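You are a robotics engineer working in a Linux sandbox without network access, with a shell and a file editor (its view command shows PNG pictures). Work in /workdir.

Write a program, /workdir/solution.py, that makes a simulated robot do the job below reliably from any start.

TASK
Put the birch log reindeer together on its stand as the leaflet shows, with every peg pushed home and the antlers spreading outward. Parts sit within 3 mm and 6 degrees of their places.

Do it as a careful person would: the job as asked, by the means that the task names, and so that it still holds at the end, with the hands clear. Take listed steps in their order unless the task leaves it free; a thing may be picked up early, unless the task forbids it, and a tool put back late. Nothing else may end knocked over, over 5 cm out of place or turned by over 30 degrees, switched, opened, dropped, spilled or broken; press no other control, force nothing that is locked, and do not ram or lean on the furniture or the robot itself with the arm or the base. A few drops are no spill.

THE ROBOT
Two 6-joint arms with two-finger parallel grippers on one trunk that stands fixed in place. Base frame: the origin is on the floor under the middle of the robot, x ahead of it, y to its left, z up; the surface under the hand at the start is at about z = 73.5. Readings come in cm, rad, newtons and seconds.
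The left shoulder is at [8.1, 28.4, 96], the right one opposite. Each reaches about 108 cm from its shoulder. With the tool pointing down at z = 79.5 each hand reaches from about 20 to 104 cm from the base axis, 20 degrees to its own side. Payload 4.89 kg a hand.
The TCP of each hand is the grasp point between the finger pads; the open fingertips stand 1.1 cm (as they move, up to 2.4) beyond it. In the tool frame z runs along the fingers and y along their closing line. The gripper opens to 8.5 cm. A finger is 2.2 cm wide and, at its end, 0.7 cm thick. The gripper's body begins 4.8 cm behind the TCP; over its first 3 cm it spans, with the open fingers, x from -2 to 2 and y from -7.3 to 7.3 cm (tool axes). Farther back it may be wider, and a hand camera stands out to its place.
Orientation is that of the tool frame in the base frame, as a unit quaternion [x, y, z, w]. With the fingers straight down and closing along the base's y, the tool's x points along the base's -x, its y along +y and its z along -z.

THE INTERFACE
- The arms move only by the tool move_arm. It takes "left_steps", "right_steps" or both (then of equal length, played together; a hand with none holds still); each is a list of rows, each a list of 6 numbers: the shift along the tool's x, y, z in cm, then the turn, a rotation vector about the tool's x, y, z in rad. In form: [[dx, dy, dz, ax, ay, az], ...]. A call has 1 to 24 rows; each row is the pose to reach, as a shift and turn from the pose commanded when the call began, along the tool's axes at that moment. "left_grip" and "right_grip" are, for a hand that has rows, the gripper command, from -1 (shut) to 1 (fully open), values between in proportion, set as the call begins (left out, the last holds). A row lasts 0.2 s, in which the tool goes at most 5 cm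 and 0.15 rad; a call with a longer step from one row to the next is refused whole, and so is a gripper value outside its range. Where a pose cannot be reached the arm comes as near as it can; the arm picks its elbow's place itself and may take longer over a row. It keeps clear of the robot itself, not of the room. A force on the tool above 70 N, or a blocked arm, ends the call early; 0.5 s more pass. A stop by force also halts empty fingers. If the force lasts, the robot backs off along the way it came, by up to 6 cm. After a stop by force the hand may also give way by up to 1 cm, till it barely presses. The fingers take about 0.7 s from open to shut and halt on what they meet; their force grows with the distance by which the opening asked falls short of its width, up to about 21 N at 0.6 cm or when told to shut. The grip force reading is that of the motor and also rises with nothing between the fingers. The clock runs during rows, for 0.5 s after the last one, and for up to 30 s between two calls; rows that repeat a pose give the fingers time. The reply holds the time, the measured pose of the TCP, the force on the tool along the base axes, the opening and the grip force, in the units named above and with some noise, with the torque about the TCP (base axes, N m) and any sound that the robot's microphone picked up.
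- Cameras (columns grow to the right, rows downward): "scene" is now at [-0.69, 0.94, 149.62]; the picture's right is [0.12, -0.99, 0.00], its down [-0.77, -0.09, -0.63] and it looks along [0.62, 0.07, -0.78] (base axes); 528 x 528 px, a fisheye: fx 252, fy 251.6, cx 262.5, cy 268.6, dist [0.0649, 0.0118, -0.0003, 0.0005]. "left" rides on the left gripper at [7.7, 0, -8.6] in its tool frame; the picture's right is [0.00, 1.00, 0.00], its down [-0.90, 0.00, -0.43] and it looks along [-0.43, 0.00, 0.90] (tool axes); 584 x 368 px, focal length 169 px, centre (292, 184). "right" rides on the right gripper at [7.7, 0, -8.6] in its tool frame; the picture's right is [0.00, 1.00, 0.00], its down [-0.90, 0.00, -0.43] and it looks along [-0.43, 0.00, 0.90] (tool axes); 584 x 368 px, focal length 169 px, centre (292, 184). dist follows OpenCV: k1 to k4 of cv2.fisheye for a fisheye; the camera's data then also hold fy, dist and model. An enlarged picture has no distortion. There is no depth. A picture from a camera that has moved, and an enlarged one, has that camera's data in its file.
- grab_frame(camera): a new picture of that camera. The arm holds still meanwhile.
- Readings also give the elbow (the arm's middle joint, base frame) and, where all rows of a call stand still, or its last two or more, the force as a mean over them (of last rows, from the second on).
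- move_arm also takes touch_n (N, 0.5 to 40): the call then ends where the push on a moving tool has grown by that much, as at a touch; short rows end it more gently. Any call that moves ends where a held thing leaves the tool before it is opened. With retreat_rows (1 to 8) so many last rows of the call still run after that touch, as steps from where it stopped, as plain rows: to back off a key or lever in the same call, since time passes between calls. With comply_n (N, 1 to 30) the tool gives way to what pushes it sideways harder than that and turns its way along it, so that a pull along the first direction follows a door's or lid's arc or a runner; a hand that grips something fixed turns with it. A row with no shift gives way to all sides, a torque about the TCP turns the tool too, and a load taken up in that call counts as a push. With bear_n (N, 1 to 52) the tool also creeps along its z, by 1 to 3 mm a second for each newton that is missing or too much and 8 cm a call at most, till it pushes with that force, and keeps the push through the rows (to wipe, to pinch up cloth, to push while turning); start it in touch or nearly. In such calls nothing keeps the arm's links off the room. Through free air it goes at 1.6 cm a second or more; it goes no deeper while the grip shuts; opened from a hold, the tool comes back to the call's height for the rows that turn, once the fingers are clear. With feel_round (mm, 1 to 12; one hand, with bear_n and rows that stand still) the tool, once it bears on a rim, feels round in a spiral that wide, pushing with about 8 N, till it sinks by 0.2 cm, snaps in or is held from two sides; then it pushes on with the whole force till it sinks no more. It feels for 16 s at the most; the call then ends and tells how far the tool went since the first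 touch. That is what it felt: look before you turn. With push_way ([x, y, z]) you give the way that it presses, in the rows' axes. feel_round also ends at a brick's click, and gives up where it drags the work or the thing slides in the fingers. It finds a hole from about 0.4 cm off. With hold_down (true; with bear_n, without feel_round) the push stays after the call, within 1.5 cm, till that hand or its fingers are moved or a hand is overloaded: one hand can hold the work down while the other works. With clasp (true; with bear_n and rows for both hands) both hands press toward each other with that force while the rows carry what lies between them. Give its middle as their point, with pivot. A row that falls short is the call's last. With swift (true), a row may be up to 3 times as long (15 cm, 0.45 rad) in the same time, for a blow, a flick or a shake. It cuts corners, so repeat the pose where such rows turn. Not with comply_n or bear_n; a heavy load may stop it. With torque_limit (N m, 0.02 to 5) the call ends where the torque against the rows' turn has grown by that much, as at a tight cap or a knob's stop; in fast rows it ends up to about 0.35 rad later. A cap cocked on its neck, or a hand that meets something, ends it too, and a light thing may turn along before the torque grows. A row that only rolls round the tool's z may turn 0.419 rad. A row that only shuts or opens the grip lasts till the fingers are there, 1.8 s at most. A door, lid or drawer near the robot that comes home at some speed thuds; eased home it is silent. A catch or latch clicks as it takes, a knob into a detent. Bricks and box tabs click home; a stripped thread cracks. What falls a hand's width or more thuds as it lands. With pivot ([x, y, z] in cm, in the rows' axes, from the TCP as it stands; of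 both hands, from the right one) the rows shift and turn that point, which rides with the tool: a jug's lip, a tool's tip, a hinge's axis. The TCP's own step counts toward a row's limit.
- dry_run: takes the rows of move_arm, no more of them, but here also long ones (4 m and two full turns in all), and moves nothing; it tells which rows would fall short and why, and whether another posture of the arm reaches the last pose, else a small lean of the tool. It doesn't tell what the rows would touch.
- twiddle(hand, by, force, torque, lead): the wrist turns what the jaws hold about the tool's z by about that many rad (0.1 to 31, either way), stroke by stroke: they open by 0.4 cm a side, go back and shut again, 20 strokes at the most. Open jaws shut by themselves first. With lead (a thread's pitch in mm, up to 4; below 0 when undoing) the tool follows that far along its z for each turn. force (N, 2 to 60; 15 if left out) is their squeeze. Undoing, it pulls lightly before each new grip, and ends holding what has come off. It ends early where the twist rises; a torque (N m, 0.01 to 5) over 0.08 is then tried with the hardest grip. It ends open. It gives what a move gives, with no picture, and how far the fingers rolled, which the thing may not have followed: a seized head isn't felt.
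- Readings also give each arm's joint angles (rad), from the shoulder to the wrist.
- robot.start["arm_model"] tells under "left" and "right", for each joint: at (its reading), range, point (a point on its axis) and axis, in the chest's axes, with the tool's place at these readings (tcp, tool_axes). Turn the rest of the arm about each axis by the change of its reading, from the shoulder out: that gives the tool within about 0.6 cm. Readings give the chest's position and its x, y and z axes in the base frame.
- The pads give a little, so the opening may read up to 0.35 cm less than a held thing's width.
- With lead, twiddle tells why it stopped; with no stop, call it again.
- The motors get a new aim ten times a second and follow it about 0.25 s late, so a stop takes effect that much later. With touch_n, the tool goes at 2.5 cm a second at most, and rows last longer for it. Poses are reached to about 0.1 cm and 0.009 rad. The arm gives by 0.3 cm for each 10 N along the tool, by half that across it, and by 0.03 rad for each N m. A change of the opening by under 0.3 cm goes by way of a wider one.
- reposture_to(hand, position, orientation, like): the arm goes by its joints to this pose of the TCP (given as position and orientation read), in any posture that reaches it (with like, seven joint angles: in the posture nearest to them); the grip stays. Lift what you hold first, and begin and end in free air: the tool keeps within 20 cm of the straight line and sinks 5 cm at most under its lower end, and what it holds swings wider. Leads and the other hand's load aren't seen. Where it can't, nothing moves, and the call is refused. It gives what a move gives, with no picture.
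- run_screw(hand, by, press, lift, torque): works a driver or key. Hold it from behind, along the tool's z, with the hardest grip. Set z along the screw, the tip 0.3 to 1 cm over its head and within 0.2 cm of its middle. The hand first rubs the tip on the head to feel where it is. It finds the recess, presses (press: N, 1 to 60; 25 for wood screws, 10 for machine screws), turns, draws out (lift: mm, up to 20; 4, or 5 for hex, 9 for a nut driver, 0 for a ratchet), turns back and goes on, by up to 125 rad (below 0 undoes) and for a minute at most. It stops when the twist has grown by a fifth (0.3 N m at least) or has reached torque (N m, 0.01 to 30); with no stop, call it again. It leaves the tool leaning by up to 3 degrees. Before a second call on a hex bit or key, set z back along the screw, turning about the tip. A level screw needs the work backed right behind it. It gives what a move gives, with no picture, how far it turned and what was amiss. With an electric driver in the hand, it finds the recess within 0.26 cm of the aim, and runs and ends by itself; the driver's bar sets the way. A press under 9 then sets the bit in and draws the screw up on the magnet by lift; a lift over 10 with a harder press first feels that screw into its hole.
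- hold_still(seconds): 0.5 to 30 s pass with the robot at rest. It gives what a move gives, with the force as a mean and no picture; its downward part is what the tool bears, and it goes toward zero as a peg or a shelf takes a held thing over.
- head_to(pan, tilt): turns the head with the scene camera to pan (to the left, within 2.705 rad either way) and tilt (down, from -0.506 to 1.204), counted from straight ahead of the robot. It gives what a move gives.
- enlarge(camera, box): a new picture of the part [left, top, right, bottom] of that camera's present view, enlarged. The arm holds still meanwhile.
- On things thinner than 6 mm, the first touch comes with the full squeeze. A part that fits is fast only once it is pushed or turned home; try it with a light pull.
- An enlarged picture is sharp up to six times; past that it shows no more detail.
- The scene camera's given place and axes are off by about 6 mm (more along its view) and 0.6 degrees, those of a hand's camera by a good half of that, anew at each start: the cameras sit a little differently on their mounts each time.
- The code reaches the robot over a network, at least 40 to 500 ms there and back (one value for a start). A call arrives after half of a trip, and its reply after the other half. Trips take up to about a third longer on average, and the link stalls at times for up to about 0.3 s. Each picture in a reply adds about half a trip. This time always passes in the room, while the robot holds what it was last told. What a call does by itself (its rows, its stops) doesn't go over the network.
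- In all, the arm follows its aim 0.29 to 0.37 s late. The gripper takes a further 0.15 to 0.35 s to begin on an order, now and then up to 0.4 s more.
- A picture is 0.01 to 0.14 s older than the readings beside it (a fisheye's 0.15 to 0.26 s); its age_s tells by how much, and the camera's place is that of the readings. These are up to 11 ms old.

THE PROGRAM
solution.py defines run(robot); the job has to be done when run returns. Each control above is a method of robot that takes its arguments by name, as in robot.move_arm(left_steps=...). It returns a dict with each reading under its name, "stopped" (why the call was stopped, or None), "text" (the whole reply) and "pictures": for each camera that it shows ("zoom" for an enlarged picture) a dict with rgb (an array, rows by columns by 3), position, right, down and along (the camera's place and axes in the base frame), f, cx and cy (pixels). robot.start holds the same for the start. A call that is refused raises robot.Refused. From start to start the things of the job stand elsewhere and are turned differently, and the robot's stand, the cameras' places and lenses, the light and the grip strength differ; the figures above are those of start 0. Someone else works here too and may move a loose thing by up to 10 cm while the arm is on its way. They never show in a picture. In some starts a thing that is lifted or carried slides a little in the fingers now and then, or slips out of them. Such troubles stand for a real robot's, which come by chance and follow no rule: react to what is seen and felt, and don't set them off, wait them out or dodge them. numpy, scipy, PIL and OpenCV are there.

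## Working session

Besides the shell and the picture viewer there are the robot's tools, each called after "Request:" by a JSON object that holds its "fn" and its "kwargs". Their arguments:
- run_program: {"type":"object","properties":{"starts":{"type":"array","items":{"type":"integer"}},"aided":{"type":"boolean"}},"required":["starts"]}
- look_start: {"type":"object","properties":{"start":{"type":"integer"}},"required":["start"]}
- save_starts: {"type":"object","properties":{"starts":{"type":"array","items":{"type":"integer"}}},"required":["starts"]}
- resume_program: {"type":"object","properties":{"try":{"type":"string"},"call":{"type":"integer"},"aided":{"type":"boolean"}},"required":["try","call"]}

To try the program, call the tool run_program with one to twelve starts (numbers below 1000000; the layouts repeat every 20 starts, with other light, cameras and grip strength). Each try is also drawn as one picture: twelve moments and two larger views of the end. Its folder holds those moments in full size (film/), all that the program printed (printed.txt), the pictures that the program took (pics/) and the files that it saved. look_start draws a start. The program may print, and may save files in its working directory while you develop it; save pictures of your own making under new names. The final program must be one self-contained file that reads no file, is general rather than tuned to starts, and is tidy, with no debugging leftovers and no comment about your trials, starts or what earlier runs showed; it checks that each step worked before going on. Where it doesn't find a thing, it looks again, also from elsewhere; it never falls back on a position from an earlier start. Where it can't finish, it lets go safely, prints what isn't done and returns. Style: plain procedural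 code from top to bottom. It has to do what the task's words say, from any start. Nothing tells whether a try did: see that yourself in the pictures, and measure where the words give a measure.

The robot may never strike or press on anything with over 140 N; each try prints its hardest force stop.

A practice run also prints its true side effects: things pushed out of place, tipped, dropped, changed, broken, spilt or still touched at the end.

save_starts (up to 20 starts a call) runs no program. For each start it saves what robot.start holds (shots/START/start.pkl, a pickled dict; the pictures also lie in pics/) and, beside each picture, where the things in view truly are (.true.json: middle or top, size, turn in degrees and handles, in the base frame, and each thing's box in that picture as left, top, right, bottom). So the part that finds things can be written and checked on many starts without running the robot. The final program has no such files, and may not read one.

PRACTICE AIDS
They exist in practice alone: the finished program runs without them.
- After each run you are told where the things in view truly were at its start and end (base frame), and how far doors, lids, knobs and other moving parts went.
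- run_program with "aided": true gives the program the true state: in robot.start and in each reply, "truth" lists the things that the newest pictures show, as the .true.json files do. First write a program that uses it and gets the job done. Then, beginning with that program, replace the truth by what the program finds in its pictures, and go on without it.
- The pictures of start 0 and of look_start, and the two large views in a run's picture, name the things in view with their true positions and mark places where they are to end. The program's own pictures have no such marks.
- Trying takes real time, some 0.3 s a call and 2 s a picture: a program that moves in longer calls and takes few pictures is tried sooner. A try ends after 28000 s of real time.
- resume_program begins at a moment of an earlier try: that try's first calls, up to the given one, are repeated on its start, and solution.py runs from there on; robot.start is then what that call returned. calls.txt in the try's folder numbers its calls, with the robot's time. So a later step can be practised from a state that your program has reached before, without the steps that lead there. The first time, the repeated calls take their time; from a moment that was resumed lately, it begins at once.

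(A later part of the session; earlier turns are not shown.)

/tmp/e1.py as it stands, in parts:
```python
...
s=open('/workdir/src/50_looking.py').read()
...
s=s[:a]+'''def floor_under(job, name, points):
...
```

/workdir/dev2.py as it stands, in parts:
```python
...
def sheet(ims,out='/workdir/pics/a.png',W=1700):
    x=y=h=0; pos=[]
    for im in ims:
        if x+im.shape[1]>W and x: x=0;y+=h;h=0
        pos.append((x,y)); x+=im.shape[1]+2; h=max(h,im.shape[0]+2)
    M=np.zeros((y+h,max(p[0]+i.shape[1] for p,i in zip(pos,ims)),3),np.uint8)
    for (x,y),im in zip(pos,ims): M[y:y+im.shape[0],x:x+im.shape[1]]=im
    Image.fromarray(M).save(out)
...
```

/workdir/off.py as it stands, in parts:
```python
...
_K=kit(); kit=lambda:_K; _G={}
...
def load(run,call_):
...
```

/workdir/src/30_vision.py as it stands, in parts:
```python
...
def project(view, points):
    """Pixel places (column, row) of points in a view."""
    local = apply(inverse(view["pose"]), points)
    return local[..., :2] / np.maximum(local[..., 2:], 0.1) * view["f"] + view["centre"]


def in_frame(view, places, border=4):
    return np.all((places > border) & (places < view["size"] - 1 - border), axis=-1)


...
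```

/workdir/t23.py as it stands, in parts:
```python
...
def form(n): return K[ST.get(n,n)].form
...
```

```bash
cd /workdir; cat src/70_run.py; cat debug_tail.py drop.py off.py; sed -n 22,42p src/50_looking.py; nproc
```

```text
# ---------------------------------------------------------------- the job

MOST_TRIES = 20
MOST_REPEATS = 3


def new_job(robot):
    """All that is known and done so far."""
    sorts = kit()
    steps = {name: SimpleNamespace(sort=sort, host=host, seat=seat, home=home)
             for name, sort, host, seat, home in leaflet_steps()}
    return SimpleNamespace(
        robot=robot, reading=robot.start, settled=None, grippers={},
        arms={hand: read_arm(robot.start, hand) for hand in HANDS},
        mounts={hand: shift(*CAMERA_PLACE) @ CAMERA_AXES for hand in HANDS}, head=None, head_error=np.eye(4),
        steps=steps, kinds={**sorts, **{name: sorts[step.sort] for name, step in steps.items()}},
        poses={}, held=None, mounted=[], fallen=set(), shaken=False)


def survey(job):
    """Finds all things on the board and calibrates the hand cameras."""
    for tries_left in (2, 1, 0):
        try:
            for hand in HANDS:
                slide(job, hand, placed_at(tool_pose(job, hand), [*tool_pose(job, hand)[:2, 3], 110]), 3.0)
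                park(job, hand)
            find_fixtures(job)
            calibrate(job)
            measure_fixtures(job)
            break
        except Trouble as trouble:
            if not tries_left:
                raise
            print(f"Setback: {trouble}.")
    job.poses.update({name: home_of(job, name) for name, step in job.steps.items() if step.home is not None})
    find_loose_parts(job)


def tick_off(job, name):
    """Notes that a part is home. After the last one the whole work is to be looked over."""
    job.mounted.append(name)
    job.shaken = len(job.mounted) == len(job.steps)


def mount(job, name, view):
    """Takes a part, pushes it into its place and checks that it stays there. One that lies badly is only turned over."""
    plan = approach(job, name, seat_of(job, name) @ job.kinds[name].alike)
    if not plan:
        return turn_over(job, name, view)
    pick(job, name, plan, view)
    job.shaken = True
    push_home(job, lambda: seat_of(job, name), job.steps[name].host)
    let_go(job)
    if not sits_right(job, name):
        job.fallen.add(name)
        raise Trouble(f"the {name} does not sit right")
    tick_off(job, name)


def is_home(job, name):
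    """Looks at a part's place from both sides and tells whether it sits right there."""
    seat = seat_of(job, name)
    watch(job, "left", seat, [(job.kinds[name].form, seat)], [])
    watch(job, "right", seat, [(job.kinds[name].form, seat)], [], eye_of(job, "left"))
    return sits_right(job, name)


def inspect(job):
    """Looks the reindeer over from the top down. A part that carries one which is home is home too."""
    borne, legs = set(), [name for name, step in job.steps.items() if step.sort == "leg"]
    for name in reversed([name for name in job.steps if name in job.mounted]):
        if name in borne or is_home(job, name):
            borne.update(legs if name == "body" else [job.steps[name].host])
        else:
            print(f"The {name} is no longer home.")
            job.mounted.remove(name)
            job.fallen.add(name)
    job.shaken = False


def square_head(job):
    """Shuts the fingers once on the head if it has turned within the play of its pegs."""
    square = placed_at(planned_pose(job, "head"), job.poses["head"][:3, 3])
    if apart(job.poses["head"], square)[1] < 3:
        return
    job.poses["head"] = square
    plan = approach(job, "head", square[None])
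    if not plan:
        return
    job.shaken = True
    if not slide(job, plan.hand, square @ plan.grasp, touch_n=3):
        set_opening(job, plan.hand, 0)
        set_opening(job, plan.hand, plan.wide)
    slide(job, plan.hand, square @ plan.grasp @ shift(z=-5), touch_n=5)


def lies_on_work(job, name):
    """Whether a part touches what is mounted, so that this cannot be looked over before it is taken off."""
    mounted = [(job.kinds[other].form, job.poses[other]) for other in job.mounted]
    return room_between([(job.kinds[name].form, job.poses[name])], mounted) < 0.5


def recover(job):
    """Frees the hands after a setback and sees where the stand and the loose parts are now."""
    try:
        if job.held:
            put_back(job)
        withdraw(job)
        follow_stand(job)
        find_loose_parts(job)
    except Trouble as trouble:
        print(f"After that, {trouble}.")


def assemble(job):
    """Mounts the parts in the leaflet's order, and looks the work over after a setback and at the end."""
    furthest, tries, setbacks = 0, 0, []
    while job.shaken or len(job.mounted) < len(job.steps):
        furthest, tries = (len(job.mounted), 1) if len(job.mounted) > furthest else (furthest, tries + 1)
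        if tries > MOST_TRIES or setbacks and setbacks.count(setbacks[-1]) > MOST_REPEATS:
            raise Trouble("the work does not get any further")
        name = next((name for name in job.steps if name not in job.mounted), None)
        try:
            view = name and close_in_on(job, name)
            if name and is_in(job, name, seat_of(job, name)) and is_home(job, name):
                tick_off(job, name)
            elif not job.shaken:
                mount(job, name, view)
            elif name and lies_on_work(job, name):
                turn_over(job, name, view)
            else:
                inspect(job)
                if len(job.mounted) == len(job.steps) and tries < 4:
                    square_head(job)
        except Trouble as trouble:
            print(f"Setback: {trouble}.")
            setbacks.append((name, str(trouble)))
            recover(job)


def run(robot):
    job = new_job(robot)
    try:
        survey(job)
        assemble(job)
    except Trouble as trouble:
        print(f"Stopping: {trouble}.")
    try:
        withdraw(job)
    except Trouble as trouble:
        print(f"The hands are not both parked: {trouble}.")
    missing = [name for name in job.steps if name not in job.mounted]
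    print("Not done: " + ", ".join(missing) + "." if missing else "The reindeer is complete.")


# ======== development only
import pickle as _pk, time as _tm, traceback as _tb
np.set_printoptions(precision=2, suppress=True, linewidth=200)
_D = dict(job=None, log=open("log.txt", "w"), n=0, views=[], fits=[], t0=_tm.time(), calls=0)
def _log(*a):
    j = _D["job"]
    print("%6.1f %5.0f #%d" % (j.reading["t"] if j else 0, _tm.time() - _D["t0"], _D["calls"]), *a, file=_D["log"], flush=True)
def _p(T):
    if T is None: return None
    r = as_row(T); return np.r_[r[:3], np.degrees(r[3:])]
def _tp(T): return _p(placed_at(T @ inverse(DOWN), T[:3, 3]))
def _wrap(name, before=None, after=None):
    f = globals()[name]
    def g(*a, **k):
        if before: before(*a, **k)
        try: r = f(*a, **k)
        except Trouble as e:
            if not hasattr(e, "told"): _log("  !!", name, e)
            e.told = 1; raise
        if after: after(r, *a, **k)
        return r
    globals()[name] = g
def _after_call(r, job, control, **k):
    _D["calls"] += 1
    if _tm.time() - _D["t0"] > _D.get("cap", 4300): raise RuntimeError("time cap")
    if control == "move_arm":
        h = "left" if "left_steps" in k else "right"
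        _log("   move", h, len(k[h + "_steps"]), {x: k[x] for x in k if "steps" not in x}, _tp(tool_pose(job, h)), "F", r[h + "_force"], "w", r[h + "_gripper_width"], "STOP " + str(r["stopped"]) if r["stopped"] else "", [l for l in r["text"].split("\n") if "sound" in l or "heard" in l or "short" in l] or "")
    if control == "dry_run" and "fall short" in r["text"]: _log("   dry", r["text"][:260].replace("\n", " "))
    if "truth" in r: _D["truth"] = r["truth"]
def _after_picture(v, job, camera, points=None):
    v["id"] = len(_D["views"])
    _D["views"].append(dict({k: x for k, x in v.items() if k not in ("image", "hiders")}, cam=camera, jpg=cv2.imencode(".jpg", v["image"].clip(0, 255).astype(np.uint8), [cv2.IMWRITE_JPEG_QUALITY, 97])[1],
        hands=[(opening(job, h), tool_pose(job, h)) for h in HANDS], poses=dict(job.poses), truth=_D.pop("truth", None)))
    _log("   pic", v["id"], camera, "f", round(v["f"]))
def _name(form): return next((n for n, k in _D["job"].kinds.items() if k.form is form), "hole")
def _after_fit(r, form, guess, views, spread, slack=0.3):
    if _D.get("inner"): return
    _note(r, form, guess, views)
def _note(r, form, guess, views):
    n = _name(form)
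    if n == "hole": return
    _D["fits"].append(dict(name=n, pose=r[0], guess=guess, score=r[1], views=[(v["id"], v["carrier"]) for v in views]))
    _log("   fit%d" % (len(_D["fits"]) - 1), n, [v["id"] for v in views], "%.2f" % r[1], _p(views[0]["carrier"] @ r[0]), "d", np.r_[change_between(guess, r[0])[:3], np.degrees(change_between(guess, r[0])[3:])])
def _after_best(r, form, guesses, views, *a):
    _D["inner"] = False; _note(r, form, guesses[0], views)
def _before_rec(*a, **k): _D["inner"] = True
def _after_rec(r, job, name, view, point, **k):
    _D["inner"] = False
    if r[0] is None: _log("   rec none", name, view["id"], point)
    else: _note(r, job.kinds[name].form, placed_at(r[0], point), [view])
_wrap("recognise", before=_before_rec, after=_after_rec)
def _save(job, name):
    st = {k: getattr(job, k) for k in vars(job) if k not in ("robot", "reading", "settled", "kinds", "grippers", "steps")}
    st["cams"] = {c: dict(p, rgb=np.zeros(p["rgb"].shape[:2] + (0,), np.uint8)) for c, p in job.robot.start["pictures"].items()}
    _pk.dump(st, open("state_%d.pkl" % _D["calls"], "wb"))
_wrap("close_in_on", before=_save)
_wrap("square_head", before=lambda job: _save(job, ""))
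def _tr(name):
    return [(t["centre"], t["yaw"], t["tilt"]) for t in (_D["views"][-1]["truth"] or []) if name in t["name"]]
_wrap("new_job", after=lambda r, robot: _D.update(job=r))
_wrap("call", after=_after_call)
_wrap("picture", after=_after_picture)
_wrap("fit", after=_after_fit)
_wrap("best_fit", before=lambda *a: _D.update(inner=True), after=_after_best)
_wrap("least_squares", after=lambda r, *a, **k: _log("calib", r.x * np.r_[[1, 1, 1, 57, 57, 57] * 2, 1, 1, 1, 57], "rms", r.fun[:-12].std().round(2), np.abs(r.fun[:-12]).reshape(-1, 8).max(1)))
for _n in ("mount", "pick", "push_home", "let_go", "seek", "seek_with", "watch", "park", "look_down_on", "close_in_on", "set_down", "put_back", "inspect", "turn_over", "recover", "withdraw", "drag_clear", "square_head", "follow_stand", "lower_and_let_go"):
    if _n in globals(): _wrap(_n, before=(lambda n: lambda job, *a, **k: _log(n, *[x for x in a if isinstance(x, str)]))(_n))
_wrap("sits_right", after=lambda r, job, name: name in job.poses and _log("sits", name, r, _p(inverse(seat_of(job, name)) @ job.poses[name]), "plan", _p(inverse(planned_pose(job, name)) @ job.poses[name])))
_wrap("approach", after=lambda r, job, name, *a: _log("plan", name, r and "%s w%.2f open %.1f lean %.0f %.0f cost %.1f" % (r.hand, r.width, r.wide, lean(job.poses[name] @ r.grasp), lean(r.end @ r.grasp), r.cost)))
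_DROP = {}
def _carry(job, ends, offset, _f=carry_to):
    rng = _D.setdefault("rng", np.random.default_rng(int(abs(job.robot.start["left_position"][0] * 1e3 + job.robot.start["right_position"][1] * 1e5))))
    name, done = job.held.name, _D.setdefault("dropped", [])
    if done.count(name) or rng.random() >= _DROP.get(job.steps[name].sort, 0): return _f(job, ends, offset)
    def dropping(job, hand, poses):
        k = int(rng.random() * len(poses))
        if k: follow(job, hand, poses[:k])
        _log("FORCED DROP", name, k, len(poses)); done.append(name)
        follow(job, hand, poses[k:k + 5], **{hand + "_grip": min(1, 2 * (job.held.width + 1.2) / WIDEST - 1)})
        set_opening(job, hand, 0); check_hold(job)
    keep = take_way; globals()["take_way"] = dropping
    try: return _f(job, ends, offset)
    finally: globals()["take_way"] = keep
carry_to = _carry
_wrap("carry_to")
_run = run
def run(robot):
    if "_STATE" in globals():
        def resumed(job):
            st = _pk.loads(__import__("base64").b64decode(_STATE)); _D["calls"] = _CALL
            class R:
                start = dict(robot.start, pictures=st.pop("cams"))
                def __getattr__(s, k): return getattr(robot, k)
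            vars(job).update(st); job.robot = R(); job.reading = robot.hold_still(seconds=0.5)
        globals().update(survey=resumed, read_arm=lambda *a: None)
    try: _run(robot)
    except Exception as e: str(e) == "stop" or _tb.print_exc()
    finally:
        _log("end"); _pk.dump(dict(views=_D["views"], fits=_D["fits"]), open("dbg.pkl", "wb"))
def _stop(r, job, name):
    if len(job.mounted) >= globals().get("_STOP", 99): raise RuntimeError("stop")
_wrap("tick_off", after=_stop)
_DROP.update(leg=0.12, body=0.3, neck=0.4, head=0.3, antler=0.45, nose=0.5)
_D["cap"] = 3600
def _rng(job): return _D.setdefault("rng", np.random.default_rng(int(abs(job.robot.start["left_position"][0] * 1e3 + job.robot.start["right_position"][1] * 1e5))))
def _misplace(r, job):
    if _rng(job).random() < 0.25:
        d = _rng(job).uniform(2, 7) * ring(1)[_rng(job).integers(32)]
        job.poses["stand"] = shift(*d) @ job.poses["stand"] @ turn(z=_rng(job).uniform(-8, 8)); _log("!! STAND MISPLACED", d)
_wrap("survey", after=_misplace)
def _twist(r, job, name):
    if len(job.mounted) == 10 and not _D.get("twisted") and _rng(job).random() < 0.7:
        _D["twisted"] = 1; keep = planned_pose; a = _rng(job).choice([-5, 5]); _log("!! TWIST", a)
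        def once(job, n):
            globals()["planned_pose"] = keep
            return turn(z=a) @ keep(job, n)
        globals()["planned_pose"] = once
        square_head(job)
        globals()["planned_pose"] = keep
_wrap("tick_off", after=_twist)
exec(open('/workdir/dev2.py').read())
class FakeRobot:
    class Refused(Exception): pass
    def dry_run(s,**k): return dict(text='ok')
    def move_arm(s,**k):
        job=s.job
        for h in HANDS:
            if h+'_steps' in k:
                T0=tool_pose(job,h)
                for row in k[h+'_steps']: set_hand(job,h,T0@from_row(np.array(row)))
                if h+'_grip' in k: job.reading[h+'_gripper_width']=(k[h+'_grip']+1)/2*8.5
        return dict(job.reading,stopped=None)
def fromtp(v):
    return placed_at(turn(*v[3:])@DOWN,v[:3])
def tp(T):
    r=as_row(T@inverse(DOWN)); return np.r_[T[:3,3],np.degrees(r[3:])].round(0)
def set_hand(job,hand,T,w=None,via=None):
    arm=job.arms[hand]; j=np.array(job.reading.get(hand+'_joint angles',arm.at))
    a=arm_posture(arm,j)[0]
    for p in leg_of_way(a,T,6,.3):
        k=joints_for(arm,j,p)
        if k is not None: j=k
    job.reading[hand+'_joint angles']=j; job.reading[hand+'_position']=T[:3,3]; job.reading[hand+'_orientation']=Rotation.from_matrix(T[:3,:3]).as_quat()
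    if w is not None: job.reading[hand+'_gripper_width']=w
_K=kit(); kit=lambda:_K; _G={}
def states(run): return sorted(int(f.split('_')[-1][:-4]) for f in glob.glob(f'/workdir/runs/{run}/state_*'))
def load(run,call_):
    st=pickle.load(open(f'/workdir/runs/{run}/state_{call_}.pkl','rb'))
    r=FakeRobot(); r.start=dict(pictures=st.pop('cams'))
    global read_arm
    ra=read_arm; read_arm=lambda *a:None
    job=new_job(r); read_arm=ra; r.job=job
    vars(job).update(st); job.reading={}; job.grippers=_G
    for h in HANDS: set_hand(job,h,arm_posture(job.arms[h],job.arms[h].at)[0],3)
    return job
    return (tool_pose(job, hand) @ job.mounts[hand])[:3, 3]


def blind_view(job, camera, pose):
    """A camera's whole view from a pose, without an image."""
    shot = job.robot.start["pictures"][camera]
    return {"pose": pose, "f": shot["f"], "centre": np.array([shot["cx"], shot["cy"]]) - 0.5,
            "size": np.array(shot["rgb"].shape[1::-1]), "hiders": [], "carrier": np.eye(4)}


def pixel_box(job, camera, points):
    """The part of a camera's picture that shows some points."""
    if camera == "scene":
        view = blind_view(job, camera, job.head)
        bent = job.robot.start["pictures"]["scene"].get("dist", np.zeros(4))
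        local = apply(inverse(job.head), points)
        angle = np.arctan2(np.linalg.norm(local[:, :2], axis=1), local[:, 2])[:, None]
        places = view["centre"] + view["f"] * unit(local[:, :2]) * angle * np.polyval(np.r_[bent[::-1], 1], angle ** 2)
    else:
        view = blind_view(job, camera, tool_pose(job, camera) @ job.mounts[camera])
        places = project(view, points)
2
```

```bash
cd /workdir; cat lg; for s in 43 45 47 52 53 54; do echo == $s; awk 'NR>1 && $2-p>40 {print "GAP",$2-p,"after:",substr(l,1,150); print "     then:",substr($0,1,150)} {p=$2;l=$0}' runs/031_start$s/log.txt | head -24; done
```

```text
#!/bin/bash
# lg RUN [from-pattern] [all]
f=/workdir/runs/$1/log.txt
if [ -n "$3" ]; then g=' pic '; else g=' pic \| move \| park '; fi
sed -n "/${2:-.}/,\$p" $f | grep -v "$g" | sed 's/  */ /g; s/\[ /[/g; s/ \]/]/g' | cut -c1-200
== 43
GAP 72 after:  512.3   793 #300    pic 79 right f 888
     then:  512.3   865 #300    fit79 neck [79] 0.69 [ 57.56 -38.04  74.98  78.31  41.37  28.76] d [-0.77  0.83 -0.51  0.    0.    0.  ]
GAP 48 after:  540.7   890 #304    pic 80 right f 850
     then:  540.7   938 #304    fit80 neck [80] 0.69 [  59.15  -39.68   75.45   34.89 -104.2   -92.71] d [ 0.73 -0.8   0.42  0.    0.    0.  ]
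GAP 69 after:  580.3   983 #317    pic 83 right f 888
     then:  580.3  1052 #317    fit82 neck [83] 0.69 [ 57.54 -38.01  74.98  78.35  41.39  28.77] d [-0.75  0.83 -0.41  0.    0.    0.  ]
GAP 54 after:  608.1  1074 #321    pic 84 right f 850
     then:  608.1  1128 #321    fit83 neck [84] 0.69 [  59.14  -39.69   75.46   34.85 -104.28  -92.71] d [ 0.74 -0.85  0.43  0.    0.    0.  ]
GAP 80 after:  662.4  1200 #339    fit90 neck [87, 88] 0.55 [  47.43   -0.84   92.33  132.26 -119.68   -1.12] d [ 0.17 -0.02 -0.3  -5.22  1.64 -3.12]
     then:  662.4  1280 #339    fit91 neck [87, 88] 0.56 [  47.42   -0.85   92.32  135.09 -117.21   -1.12] d [ 0.01 -0.01 -0.01 -2.21 -0.4  -0.94]
GAP 766 after:  912.3  1792 #460    fit125 antler [119] 0.25 [  46.82   -2.04   92.33   -7.77    6.65 -175.15] d [-0.07 -0.24  0.08  4.35  5.08  4.56]
     then:  912.3  2558 #460    fit126 antler [119] 0.66 [ 52.73  -1.86  92.58  -0.42 -90.56  -0.63] d [ 7.14 -0.06 -2.37  0.    0.    0.  ]
GAP 48 after:  912.3  2558 #460 look_down_on right second antler
     then:  946.6  2606 #462    move right 12 {} [ 49.94  -2.81 104.86   0.    -0.25 -89.84] F [0.0, 0.2, -0.1] w 0.0  
GAP 677 after:  947.9  2610 #464    pic 120 right f 1016
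     then:  947.9  3287 #464    fit127 antler [120] 0.58 [ 55.56  -9.41  75.09 -20.61 -67.59   5.88] d [  5.54  -7.58 -18.76   0.     0.     0.  ]
GAP 266 after:  996.5  3349 #477    pic 123 right f 777
     then:  996.5  3615 #477    fit130 antler [123] 0.41 [ 52.43  -2.37  76.86  72.52 -80.61  70.94] d [-1.15  6.1  -0.28  0.    0.    0.  ]
== 45
GAP 72 after:  456.3   767 #308    pic 76 right f 1016
     then:  456.3   839 #308    fit82 neck [76] 0.69 [ 44.08  -8.35  75.42  -0.33  -0.12 -91.26] d [-0.05  0.01 -1.18  0.    0.    0.  ]
GAP 202 after:  684.5  1270 #429    pic 108 right f 706
     then:  684.5  1472 #429    fit115 antler [108] 0.61 [  74.01  -15.74   74.78 -132.25    6.33 -114.61] d [-5.34  2.95 -1.08  0.    0.    0.  ]
GAP 171 after:  720.3  1509 #433    pic 109 right f 956
     then:  720.3  1680 #433    fit116 antler [109] 0.32 [ 81.69 -17.25  75.45 -69.36 -56.08 131.5 ] d [ 4.82 -1.42 -0.23  0.    0.    0.  ]
GAP 757 after:  773.9  1799 #442    fit120 antler [113] 0.15 [48.03  8.14 92.23  3.1  -4.08 -8.92] d [-0.22  0.03 -0.02  3.1  -4.08 -8.9 ]
     then:  773.9  2556 #442    fit121 antler [113] 0.57 [ 48.66  11.69  93.07  45.2  -58.45  84.55] d [-0.89  3.58 -1.88  0.    0.    0.  ]
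GAP 626 after:  807.1  2595 #446    pic 114 left f 1006
     then:  807.1  3221 #446    fit122 antler [114] 0.46 [ 50.54  12.29  87.34  50.04 -75.08  86.24] d [ 2.26  2.53 -7.99  0.    0.    0.  ]
GAP 245 after:  854.9  3326 #457    pic 119 right f 704
     then:  854.9  3571 #457    fit126 antler [119] 0.55 [  74.02  -15.75   74.78 -132.17    6.39 -114.7 ] d [-5.31  2.94 -1.09  0.    0.    0.  ]
== 47
GAP 88 after:  925.1  1795 #480    fit129 body [140, 141] 0.24 [ 42.63   9.97  85.46   0.69   1.39 -90.49] d [-0.04 -0.1   0.34 -0.71 -1.65  0.15]
     then:  925.1  1883 #480    fit130 body [140, 141] 0.75 [ 42.56  10.73  83.49  -0.03  -0.09 -90.53] d [-0.78  0.08  1.97  0.48  1.4   0.03]
GAP 43 after:  925.1  1886 #480    fit131 stand [140, 141] 0.78 [ 42.52   9.98  76.42  -0.     0.   -90.01] d [ 0.01  0.02 -0.    0.    0.    0.  ]
     then:  946.9  1929 #481    move left 1 {} [42.5   9.15 90.23  0.13 -0.13 90.65] F [-0.5, 0.6, 11.7] w 0.0 STOP stopped in row 1 (left hand): the held thing 
GAP 160 after:  959.0  1972 #490    pic 144 scene f 1446
     then:  959.0  2132 #490    fit133 body [144] 0.76 [  43.98   10.12   83.01  -12.09    9.34 -106.34] d [-8.78 -5.05  8.54  0.    0.    0.  ]
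GAP 1057 after: 1009.9  2219 #498    pic 149 left f 603
     then: 1009.9  3276 #498    fit136 body [149] 0.79 [  44.33   10.19   82.51  -11.9     9.45 -106.29] d [-0.13  0.09 -2.55  0.    0.    0.  ]
GAP 99 after: 1044.0  3307 #502    pic 150 left f 503
     then: 1044.0  3406 #502    fit137 body [150] 0.75 [  44.28   10.17   82.57  -12.26    9.37 -106.36] d [-0.53 -0.01 -1.99  0.    0.    0.  ]
== 52
GAP 59 after:  551.4   954 #307 mount body
     then:  551.4  1013 #307 plan body None
GAP 174 after:  628.4  1110 #327    pic 85 left f 560
     then:  628.4  1284 #327    fit84 body [85] 0.50 [  52.09   17.54   80.53   95.8    36.34 -108.24] d [ 1.55  1.46 -0.39  0.    0.    0.  ]
GAP 42 after:  916.0  1928 #451    pic 115 left f 592
     then:  916.0  1970 #451    fit119 head [115] 0.78 [ 30.79  12.93  74.44   0.06  -0.46 117.03] d [-0.02 -0.02 -1.64  0.    0.    0.  ]
GAP 692 after: 1110.0  2526 #535    fit146 antler [140] 0.18 [48.23 -1.81 92.27  4.76 -7.77 -4.44] d [-0.    0.01  0.06  4.76 -7.77 -4.46]
     then: 1110.0  3218 #535    fit147 antler [140] 0.57 [ 48.67   1.77  92.99  44.93 -59.01  84.73] d [-0.86  3.59 -1.92  0.    0.    0.  ]
GAP 451 after: 1144.3  3247 #539    pic 141 right f 986
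     then: 1144.3  3698 #539    fit148 antler [141] 0.52 [ 48.63   1.84  92.77  35.79 -60.97  89.54] d [ 0.36  2.   -2.47  0.    0.    0.  ]
== 53
GAP 713 after:  930.4  1899 #539    fit139 antler [131] 0.26 [  46.93    7.69   92.22   -6.34    5.18 -174.83] d [-0.   -0.27 -0.01  3.39  4.15  4.95]
     then:  930.4  2612 #539    fit140 antler [131] 0.60 [ 50.83   8.01  92.69   0.23 -73.54  -0.01] d [ 5.19  0.05 -2.24  0.    0.    0.  ]
GAP 577 after:  964.4  2655 #543    pic 132 left f 683
     then:  964.4  3232 #543    fit141 antler [132] 0.63 [ 53.51   7.33  92.96 -12.29 -66.05   3.15] d [ 4.9  -0.67 -1.74  0.    0.    0.  ]
GAP 399 after: 1018.3  3331 #554    pic 133 left f 1016
     then: 1018.3  3730 #554    fit142 antler [133] 0.53 [ 52.6    6.21  87.49 -48.74 -49.15 -77.21] d [ 1.03 -1.7  -7.69  0.    0.    0.  ]
== 54
GAP 79 after:  400.1   628 #271    fit70 leg [70, 71] 0.66 [ 41.    -4.05  79.32  -0.52   0.55 -88.77] d [ 0.24 -0.02  0.2   0.38  0.45 -1.4 ]
     then:  400.1   707 #271    fit71 leg [70, 71] 0.67 [ 41.    -4.05  79.32  -0.52   0.55 -87.6 ] d [-0.   -0.    0.   -0.    0.02 -1.17]
GAP 41 after:  598.0  1079 #381    pic 101 scene f 1461
     then:  598.0  1120 #381    fit102 head [101] 0.23 [ 42.91   9.83  79.48  74.09  70.45 -72.  ] d [-5.09 -1.31  5.05  0.    0.    0.  ]
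GAP 50 after:  598.0  1169 #383    pic 103 scene f 1475
     then:  598.0  1219 #383    fit104 head [103] 0.42 [ 41.98  -0.23  79.68  78.15 -88.68 -45.99] d [3.59 0.62 3.25 0.   0.   0.  ]
GAP 982 after:  662.6  1243 #387    fit106 head [104] 0.16 [ 43.19   4.87  88.55  11.2   -5.47 -84.63] d [  0.66   0.15  -0.4    3.69 -10.74   5.1 ]
     then:  662.6  2225 #387    fit107 head [104] 0.45 [43.47  3.32 78.35 55.73 56.18 75.76] d [  0.93  -1.4  -12.25   0.     0.     0.  ]
GAP 72 after:  696.2  2260 #391    pic 106 scene f 1473
     then:  696.2  2332 #391    fit108 head [106] 0.43 [51.08  3.19 75.06 28.47 18.19 52.78] d [-4.12 -0.34  0.64  0.    0.    0.  ]
GAP 76 after:  696.2  2345 #392    pic 107 scene f 1461
     then:  696.2  2421 #392    fit109 head [107] 0.23 [ 42.89   9.85  79.47  74.24  68.98 -72.05] d [-5.11 -1.29  5.05  0.    0.    0.  ]
GAP 74 after:  696.2  2437 #393    pic 108 scene f 1471
     then:  696.2  2511 #393    fit110 head [108] 0.31 [ 42.02   3.83  79.68 -69.2  -95.98  49.71] d [-0.38 -2.91  3.25  0.    0.    0.  ]
GAP 75 after:  696.2  2527 #394    pic 109 scene f 1475
     then:  696.2  2602 #394    fit111 head [109] 0.43 [ 38.38  -0.22  79.67 -93.59  82.81 -65.82] d [-0.01  0.63  3.24  0.    0.    0.  ]
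GAP 76 after:  804.4  2825 #407    pic 116 left f 1006
     then:  804.4  2901 #407    fit115 head [116] 0.50 [  52.41    2.09   75.11   15.21  -41.75 -121.42] d [1.22 0.55 0.69 0.   0.   0.  ]
GAP 109 after:  804.4  2968 #409    pic 118 left f 956
     then:  804.4  3077 #409    fit117 head [118] 0.24 [41.97  0.1  87.92 53.6  35.56 65.09] d [-5.61 12.16 13.49  0.    0.    0.  ]
GAP 218 after:  857.4  3103 #413    pic 119 left f 680
     then:  857.4  3321 #413    fit118 head [119] 0.85 [  52.2     2.53   78.15   70.21 -148.53  -24.82] d [ 0.5  -0.22  1.71  0.    0.    0.  ]
GAP 257 after:  890.6  3348 #417    pic 120 left f 601
     then:  890.6  3605 #417    fit119 head [120] 0.86 [  52.19    2.56   78.16   70.16 -148.35  -24.86] d [ 0.55 -0.24  1.54  0.    0.    0.  ]
```

```bash
cd /workdir; cat dev2.py; cat t28.py; cat > t30.py <<'E'
exec(open('/workdir/off.py').read())
for n,k in _K.items(): print(n,len(k.form['points']),len(k.form['solids']),[len(s['planes']) for s in k.form['solids']],len(k.firm_rests),len(k.rests),len(k.leanings), round(k.form['radius'],2))
E
time python t30.py
```

```text
import glob,pickle,sys,time,json
for f in sorted(glob.glob('/workdir/src/*.py')): exec(compile(open(f).read(),f,'exec'))
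np.set_printoptions(precision=3,suppress=True,linewidth=170)
from PIL import Image, ImageDraw
def draw(view,items,scale=1.5,crop=True,text=''):
    im=np.clip(view['image'],0,255); allp=[]
    im=(255*(im/255)**0.7).astype(np.uint8)
    im=cv2.resize(im,None,fx=scale,fy=scale,interpolation=cv2.INTER_CUBIC)
    for form,pose in items:
        T=view['carrier']@pose; p,_,_=outline(form,T,view)
        if not len(p): continue
        uv=(project(view,apply(T,p))+.5)*scale-.5; allp.append(uv)
        for u in uv: cv2.rectangle(im,(int(round(u[0])),int(round(u[1]))),(int(round(u[0]))+(scale>1.6),int(round(u[1]))+(scale>1.6)),(0,255,255),-1)
    if crop and allp:
        a=np.vstack(allp); l,t=np.maximum(a.min(0)-30,0).astype(int); r,b=(a.max(0)+30).astype(int); im=im[t:b,l:r].copy()
    if text: cv2.putText(im,text,(2,12),0,.42,(255,255,0))
    return im
def sheet(ims,out='/workdir/pics/a.png',W=1700):
    x=y=h=0; pos=[]
    for im in ims:
        if x+im.shape[1]>W and x: x=0;y+=h;h=0
        pos.append((x,y)); x+=im.shape[1]+2; h=max(h,im.shape[0]+2)
    M=np.zeros((y+h,max(p[0]+i.shape[1] for p,i in zip(pos,ims)),3),np.uint8)
    for (x,y),im in zip(pos,ims): M[y:y+im.shape[0],x:x+im.shape[1]]=im
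    Image.fromarray(M).save(out)
def rawview(s):
    T=shift(*s['position']); T[:3,:3]=Rotation.from_matrix(np.c_[s['right'],s['down'],s['along']]).as_matrix()
    return dict(image=cv2.GaussianBlur(s['rgb'].astype(np.float32),(0,0),.9),pose=T,f=s['f'],centre=np.array([s['cx'],s['cy']])-.5,size=np.array(s['rgb'].shape[1::-1]),hiders=[],carrier=np.eye(4))
def truth(n):
    T={}
    for c in ('scene','left','right'):
        for t in json.load(open(f'/workdir/shots/{n%20}/pics/000_{c}.true.json'))['things']: T[t['name'].split()[-1]]=t
    return T
exec(open('/workdir/off.py').read())
for run,vid,name,tr in (('024_start32',25,'leg 1',[49.9,-4.2,77.2]),('024_start42',84,'neck',None),('024_start35',66,'body',None)):
    D=pickle.load(open(f'/workdir/runs/{run}/dbg.pkl','rb')); job=load(run,states(run)[-1]); v=dict(D['views'][vid]); v['image']=cv2.imdecode(v['jpg'],1).astype(np.float32)
    job.poses=v['poses']; job.fallen={name}; sort=job.kinds[name]; job.mounted=list(job.steps)[:list(job.steps).index(name)]
    v['hiders']=[(gripper_shape(job,w),T) for w,T in v['hands']]+things(job,name,*("body", "head") * (sort.tint == "red"))
    sp=tinted_spots(v,job.poses['board'],job.poses['stand'],sort.tint,sort.form['radius'])
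    print(run,states(run)[:9],[t['centre'] for t in v['truth'] if name.split()[0] in t['name'].split()])
    for s in sp[:3]: print('  ',s,floors_in_sight(job,name,v['pose'][:3,3],s,max(3,.7*sort.form['radius'])))
    if name=='body':
        w=dict(D['views'][67]); w['image']=cv2.imdecode(w['jpg'],1).astype(np.float32); w['hiders']=[]
        t=time.time(); T,s=recognise(job,name,w,sp[0]); print(as_row(T),s,time.time()-t)
        w,=views_of(job,name,[w]); ims=[draw(w,[(sort.form,T)],1.0,False,'%.2f'%s)]
        print([t for t in w['truth'] if 'body' in t['name']])
        pl=floors_in_sight(job,name,w['pose'][:3,3],sp[0],5)[-1]
        gs=slide_outlines(sort.form,[shift(*pl)@spin@r for r in sort.rests for spin in spins(36)],w,5,.5,6)
        for g in gs:
            P,s=fit(sort.form,g,[w],LYING,.5); print(as_row(P),s,weakest_side(sort.form,P,w),floor_under(job,name,apply(P,[sort.middle])))
            if len(ims)<3: ims.append(draw(w,[(sort.form,P)],1.0,False,'%.2f'%s))
        sheet(ims)
board 2624 5 [6, 6, 6, 6, 6] 1 1 18 52.6
leaflet 1072 1 [6] 5 5 90 26.64
stand 2086 1 [50] 2 2 18 8.96
leg 3352 2 [122, 74] 1 1 2 4.11
body 4656 2 [36, 50] 3 12 117 7.57
neck 1920 3 [162, 10, 10] 3 4 13 2.25
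head 2832 3 [36, 34, 34] 4 10 122 4.14
antler 1211 6 [10, 11, 16, 16, 16, 16] 2 3 54 4.33
nose 2144 2 [290, 50] 1 2 6 1.62
real	0m1.960s
user	0m2.322s
sys	0m0.183s
```

```bash
cd /workdir; cat see.py sm fl; ./sm 031 2>&1 | cut -c1-220 | head -150
```

```text
# see.py run_dir "fit ids" [scale]   |  see.py run_dir v "view ids"
exec(open('/workdir/dev2.py').read())
D=pickle.load(open(f'/workdir/runs/{sys.argv[1]}/dbg.pkl','rb'))
class J: grippers={}
K=kit(); ST={s[0]:s[1] for s in leaflet_steps()}
def form(n): return K[ST.get(n,n)].form
def view(i,carrier=np.eye(4),name=None):
    v=dict(D['views'][i]); v['image']=cv2.imdecode(v['jpg'],1).astype(np.float32); v['carrier']=carrier
    v['hiders']=[(gripper_shape(J,w),T) for w,T in v['hands']]+[(form(n),T) for n,T in v['poses'].items() if name and ST.get(n,n)!=name]
    return v
if __name__=='__main__' and len(sys.argv)>2:
    ims=[]
    if sys.argv[2]=='v':
        for i in eval(sys.argv[3]): ims.append(draw(view(i),[],float(sys.argv[4]) if len(sys.argv)>4 else .7,False,str(i)))
    else:
        for k in eval(sys.argv[2]):
            f=D['fits'][k]
            for i,c in f['views']: ims.append(draw(view(i,c,f['name']),[(K[f['name']].form,f['pose'])],float(sys.argv[3]) if len(sys.argv)>3 else 1,True,'f%d v%d %.2f'%(k,i,f['score'])))
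    sheet(ims)
#!/bin/bash
for r in /workdir/runs/$1*; do echo $(basename $r) $(grep -c ' sits .* True' $r/log.txt) ok; grep -h '!!\| sits .* False\|end$' $r/log.txt | sed 's/  */ /g; s/\[ /[/g; s/ \]/]/g; s/ plan.*//' | cut -c1-170; done
#!/bin/bash
# fl RUN FROMCALL TOCALL
awk -v a=$2 -v b=$3 '{n=substr($3,2)+0; if(n>=a&&n<=b) print}' /workdir/runs/$1/log.txt | grep -v " pic \| park \|'touch_n': 3}" | sed 's/  */ /g; s/\[ /[/g; s/ \]/]/g; s/^ //; s/STOP stopped in row \([0-9]*\) ([a-z ]*):\(.\{22\}\).*/STOP \1\2/; s/ F \[[^]]*\]//; s/-0\. /0 /g; s/0\. /0 /g' | cut -d' ' -f3- | cut -c1-150
031_start43 10 ok
 490.5 732 #289 !! carry_to the neck has left the fingers
 890.8 1709 #451 !! carry_to the second antler has left the fingers
 996.5 3645 #478 end
031_start44 19 ok
 342.9 548 #247 !! carry_to the body has left the fingers
 518.6 960 #352 !! carry_to the neck has left the fingers
 846.6 1840 #516 !! carry_to the second antler has left the fingers
1073.4 2507 #649 end
031_start45 8 ok
 439.0 719 #297 !! carry_to the neck has left the fingers
 667.1 1227 #419 !! carry_to the first antler has left the fingers
 839.1 3277 #447 !! drag_clear there is no way to take the first antler
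 889.5 3604 #459 end
031_start46 16 ok
 415.9 674 #278 !! carry_to the neck has left the fingers
 722.4 1325 #461 !! carry_to the nose has left the fingers
 904.4 1839 #575 end
031_start47 7 ok
 165.3 270 #97 !! carry_to the leg 1 has left the fingers
 241.0 393 #133 !! pick the fingers did not get round the leg 1: stopped in row 8 (left hand): the force on the tool changed by as much as was asked; the commanded pose n
 304.7 503 #160 !! pick the fingers did not get round the leg 1: stopped in row 8 (right hand): the force on the tool changed by as much as was asked; the commanded pose 
 450.0 814 #213 !! carry_to the leg 1 has left the fingers
 730.6 1306 #373 !! carry_to the leg 4 has left the fingers
 946.9 1929 #481 !! push_home the body has left the fingers
 949.3 1938 #483 !! park the left hand did not get to its place: stopped in row 4 (left hand): the held thing left the tool; the commanded pose is now the measured one
1125.7 3604 #526 end
031_start48 10 ok
 511.3 834 #331 !! carry_to the head has left the fingers
 673.8 1187 #419 !! carry_to the first antler has left the fingers
1004.6 2567 #526 !! carry_to the second antler has left the fingers
1062.9 3787 #541 end
031_start49 9 ok
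 353.8 581 #260 !! carry_to the body has left the fingers
 355.6 587 #262 !! park the left hand did not get to its place: stopped in row 4 (left hand): the held thing left the tool; the commanded pose is now the measured one
 499.4 949 #341 !! carry_to the head has left the fingers
 764.0 1585 #484 !! carry_to the second antler has left the fingers
 844.6 3191 #498 !! drag_clear there is no way to take the second antler
 858.5 3718 #508 end
031_start50 8 ok
 107.1 214 #80 !! STAND MISPLACED [-4.15 -3.4 0.]
 152.2 256 #102 !! push_home the stand is not where it was
 754.8 1276 #489 !! carry_to the second antler has left the fingers
 931.1 3751 #520 end
031_start51 16 ok
 407.0 661 #290 !! carry_to the neck has left the fingers
 727.8 1386 #485 !! carry_to the nose has left the fingers
 910.9 1972 #592 end
031_start52 12 ok
 434.5 641 #250 !! carry_to the body has left the fingers
 838.8 1654 #421 !! carry_to the head has left the fingers
 930.9 1992 #456 !! pick the head has moved
1075.0 2372 #524 !! carry_to the first antler has left the fingers
1144.3 3721 #540 end
031_start53 9 ok
 565.6 913 #359 !! call move_arm was refused: row 1 steps farther than a row can; nothing moved
 570.9 919 #361 !! carry_to the head has left the fingers
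 727.0 1254 #445 !! pick the first antler has left the fingers
 891.6 1704 #527 !! carry_to the second antler has left the fingers
1018.3 3756 #555 end
031_start54 6 ok
 104.5 213 #80 !! STAND MISPLACED [-2.73 -3.33 0.]
 144.8 254 #102 !! push_home the stand is not where it was
 594.2 1024 #375 !! carry_to the head has left the fingers
 890.6 3630 #418 end
```

```bash
cd /workdir; cat > t31.py <<'E'
import pickle,sys,numpy as np
for s,name in ((43,'antler'),(45,'antler'),(48,'antler'),(49,'antler'),(50,'antler'),(52,'antler'),(53,'antler'),(47,'body'),(54,'head')):
    D=pickle.load(open(f'/workdir/runs/031_start{s}/dbg.pkl','rb'))
    print(s,len(D['views']))
    last=None
    for v in D['views'][-22:]:
        t=[(np.round(t['centre'],1).tolist(),t['tilt']) for t in (v['truth'] or []) if name in t['name']]
        if t and t!=last: print('   ',v['id'],v['cam'],t); last=t
E
python t31.py | cut -c1-150 | head -90; python see.py 031_start45 "[115,116,121,122,126]" 0.8
```

```text
43 124
    102 left [([38.4, -30.5, 78.3], 3), ([42.7, -35.5, 78.3], 3)]
    107 right [([38.4, -30.5, 78.3], 3), ([50.3, -1.7, 97.8], 1)]
    109 right [([38.4, -30.5, 78.3], 3), ([50.1, -1.8, 94.9], 0)]
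    111 left [([38.4, -30.5, 78.3], 3), ([50.4, -1.8, 94.8], 4)]
    116 scene [([3.7, -17.7, 4.9], 90), ([50.4, -1.8, 94.8], 4)]
45 120
    98 left [([38.4, -20.5, 78.3], 3), ([42.7, -25.5, 78.3], 3)]
    104 scene [([38.4, -20.5, 78.3], 3), ([59.5, -7.6, 76.8], 107)]
48 135
    113 left [([33.4, -20.5, 78.3], 3), ([57.4, 7.1, 77.6], 156)]
    116 left [([33.4, -20.5, 78.3], 3), ([46.2, 23.9, 76.5], 96)]
    120 left [([33.4, -20.5, 78.3], 3), ([45.0, 8.2, 97.6], 0)]
    122 left [([33.4, -20.5, 78.3], 3), ([45.3, 8.1, 94.9], 0)]
    124 left [([33.4, -20.5, 78.3], 3), ([45.5, 8.1, 94.8], 4)]
    129 scene [([17.7, -20.7, 73.1], 21), ([45.5, 8.1, 94.8], 4)]
    132 scene [([17.7, -20.6, 73.1], 21), ([45.5, 8.1, 94.8], 4)]
    133 left [([17.7, -20.6, 73.2], 20), ([45.5, 8.1, 94.8], 4)]
49 131
    109 right [([33.4, -25.5, 78.3], 3), ([37.7, -30.5, 78.3], 3)]
    113 right [([33.4, -25.5, 78.3], 3), ([45.1, 3.3, 97.6], 0)]
    115 right [([33.4, -25.5, 78.3], 3), ([45.1, 3.2, 94.9], 0)]
    117 left [([33.4, -25.5, 78.3], 3), ([45.4, 3.2, 94.8], 4)]
    122 scene [([28.4, -29.6, 2.1], 96), ([45.4, 3.2, 94.8], 4)]
50 125
    103 left [([33.4, -15.5, 78.3], 3), ([37.7, -20.5, 78.3], 3)]
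    108 right [([33.4, -15.5, 78.3], 3), ([45.0, 13.2, 98.0], 0)]
    110 right [([33.4, -15.5, 78.3], 3), ([45.1, 13.2, 94.9], 1)]
    112 left [([33.4, -15.5, 78.3], 3), ([45.3, 13.2, 94.8], 4)]
    117 scene [([17.5, -14.8, 73.1], 25), ([45.3, 13.2, 94.8], 4)]
    118 scene [([17.6, -14.8, 73.1], 24), ([45.3, 13.2, 94.8], 4)]
    121 left [([17.7, -14.9, 73.1], 23), ([45.3, 13.2, 94.8], 4)]
    122 left [([17.7, -14.9, 73.2], 21), ([45.3, 13.2, 94.8], 4)]
    123 left [([17.7, -14.9, 73.2], 21), ([45.3, 13.3, 94.8], 4)]
52 142
    120 left [([38.4, -30.5, 78.3], 3), ([42.7, -35.5, 78.3], 3)]
    135 scene [([38.4, -30.5, 78.3], 3), ([57.7, -34.3, 77.5], 77)]
53 134
    112 right [([38.4, -20.5, 78.3], 3), ([40.0, -25.5, 77.8], 96)]
    116 left [([38.4, -20.5, 78.3], 3), ([50.0, 8.1, 97.9], 1)]
    118 left [([38.4, -20.5, 78.3], 3), ([50.3, 7.9, 94.9], 1)]
    120 left [([38.4, -20.5, 78.3], 3), ([50.4, 8.0, 94.8], 4)]
    125 scene [([25.2, -5.7, 74.7], 90), ([50.4, 8.0, 94.8], 4)]
    133 left [([25.2, -5.7, 74.7], 90), ([50.4, 7.9, 94.8], 6)]
47 155
    133 right [([54.1, 39.4, 77.4], 0)]
    140 left [([42.5, 10.4, 86.6], 0)]
    142 scene [([44.9, 9.8, 85.5], 13)]
    153 left [([30.1, 22.1, 77.4], 0)]
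54 121
    99 scene [([51.6, 2.8, 76.6], 157)]
```

View /workdir/pics/a.png

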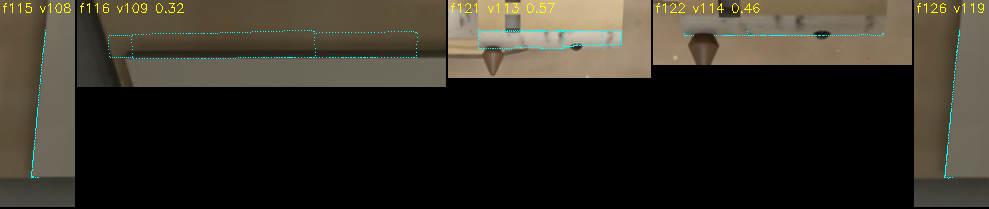

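```bash
cd /workdir; cat > t32.py <<'E'
import sys; sys.argv=sys.argv[:1]
exec(open('/workdir/dev2.py').read())
ims=[]
for s,name in ((45,'antler'),(48,'antler'),(50,'antler'),(52,'antler'),(53,'antler'),(54,'head')):
    D=pickle.load(open(f'/workdir/runs/031_start{s}/dbg.pkl','rb'))
    tr=None; n=0; first=[i for i,l in enumerate(D['views'])]
    for v in D['views'][-24:]:
        t=[t for t in (v['truth'] or []) if name in t['name'] and t['tilt']>15]
        if t: tr=t[0]
        if tr is None: continue
        uv=project(v,np.array(tr['centre']))
        if in_frame(v,uv,10) and n<6:
            im=cv2.imdecode(v['jpg'],1); r=6.5*v['f']/np.linalg.norm(v['pose'][:3,3]-tr['centre'])
            M=np.array([[125/r,0,125-uv[0]*125/r],[0,125/r,125-uv[1]*125/r]]); c=cv2.warpAffine(im,M,(250,250)); c=(255*(c/255)**.7).astype(np.uint8)
            cv2.putText(c,'%d v%d %s'%(s,v['id'],v['cam']),(2,12),0,.42,(255,255,0)); ims.append(c); n+=1
sheet(ims,W=1770)
E
python t32.py; ./fl 031_start45 419 447 | grep -v move | head -40
```

```text
#419 !! carry_to the first antler has left the fingers
#419 recover
#419 withdraw
#421 follow_stand
#422 fit112 stand [104] 0.82 [47.62 4.94 76.38 0 0 -90.1] d [0.08 0 0 0 0 -0.08]
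#422 seek_with first antler scene
#424 fit113 antler [106] 0.27 [49.82 7.07 76.78 58. -83.47 52.6] d [1.68 1.32 0.35 0 0 0.]
#425 fit114 antler [107] 0.57 [82.1 -19.19 74.78 -10.29 -94.07 -2.88] d [5.95 -0.15 0.35 0 0 0.]
#425 close_in_on first antler
#425 look_down_on right first antler
#429 fit115 antler [108] 0.61 [74.01 -15.74 74.78 -132.25 6.33 -114.61] d [-5.34 2.95 -1.08 0 0 0.]
#429 look_down_on right first antler
#433 fit116 antler [109] 0.32 [81.69 -17.25 75.45 -69.36 -56.08 131.5] d [4.82 -1.42 -0.23 0 0 0.]
#433 seek_with first antler right
#435 fit117 antler [111] 0.20 [83.06 -20.77 74.78 -70.51 -80.68 -67.75] d [0.9 -0.53 0.35 0 0 0.]
#436 fit118 antler [112] 0.27 [49.72 -4.19 74.68 64.39 63.05 67.29] d [-4.83 -0.34 0.25 0 0 0.]
#438 look_down_on left first antler
#442 fit119 antler [113] 0.19 [47.95 8.13 92.27 0.85 -3.58 -3.] d [-0.3 0.02 0.02 0.85 -3.58 -2.98]
#442 fit120 antler [113] 0.15 [48.03 8.14 92.23 3.1 -4.08 -8.92] d [-0.22 0.03 -0.02 3.1 -4.08 -8.9]
#442 fit121 antler [113] 0.57 [48.66 11.69 93.07 45.2 -58.45 84.55] d [-0.89 3.58 -1.88 0 0 0.]
#442 look_down_on left first antler
#446 fit122 antler [114] 0.46 [50.54 12.29 87.34 50.04 -75.08 86.24] d [2.26 2.53 -7.99 0 0 0.]
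#446 turn_over first antler
#446 plan first antler None
#446 plan first antler None
#446 drag_clear first antler
#447 !! drag_clear there is no way to take the first antler
#447 recover
#447 withdraw
```

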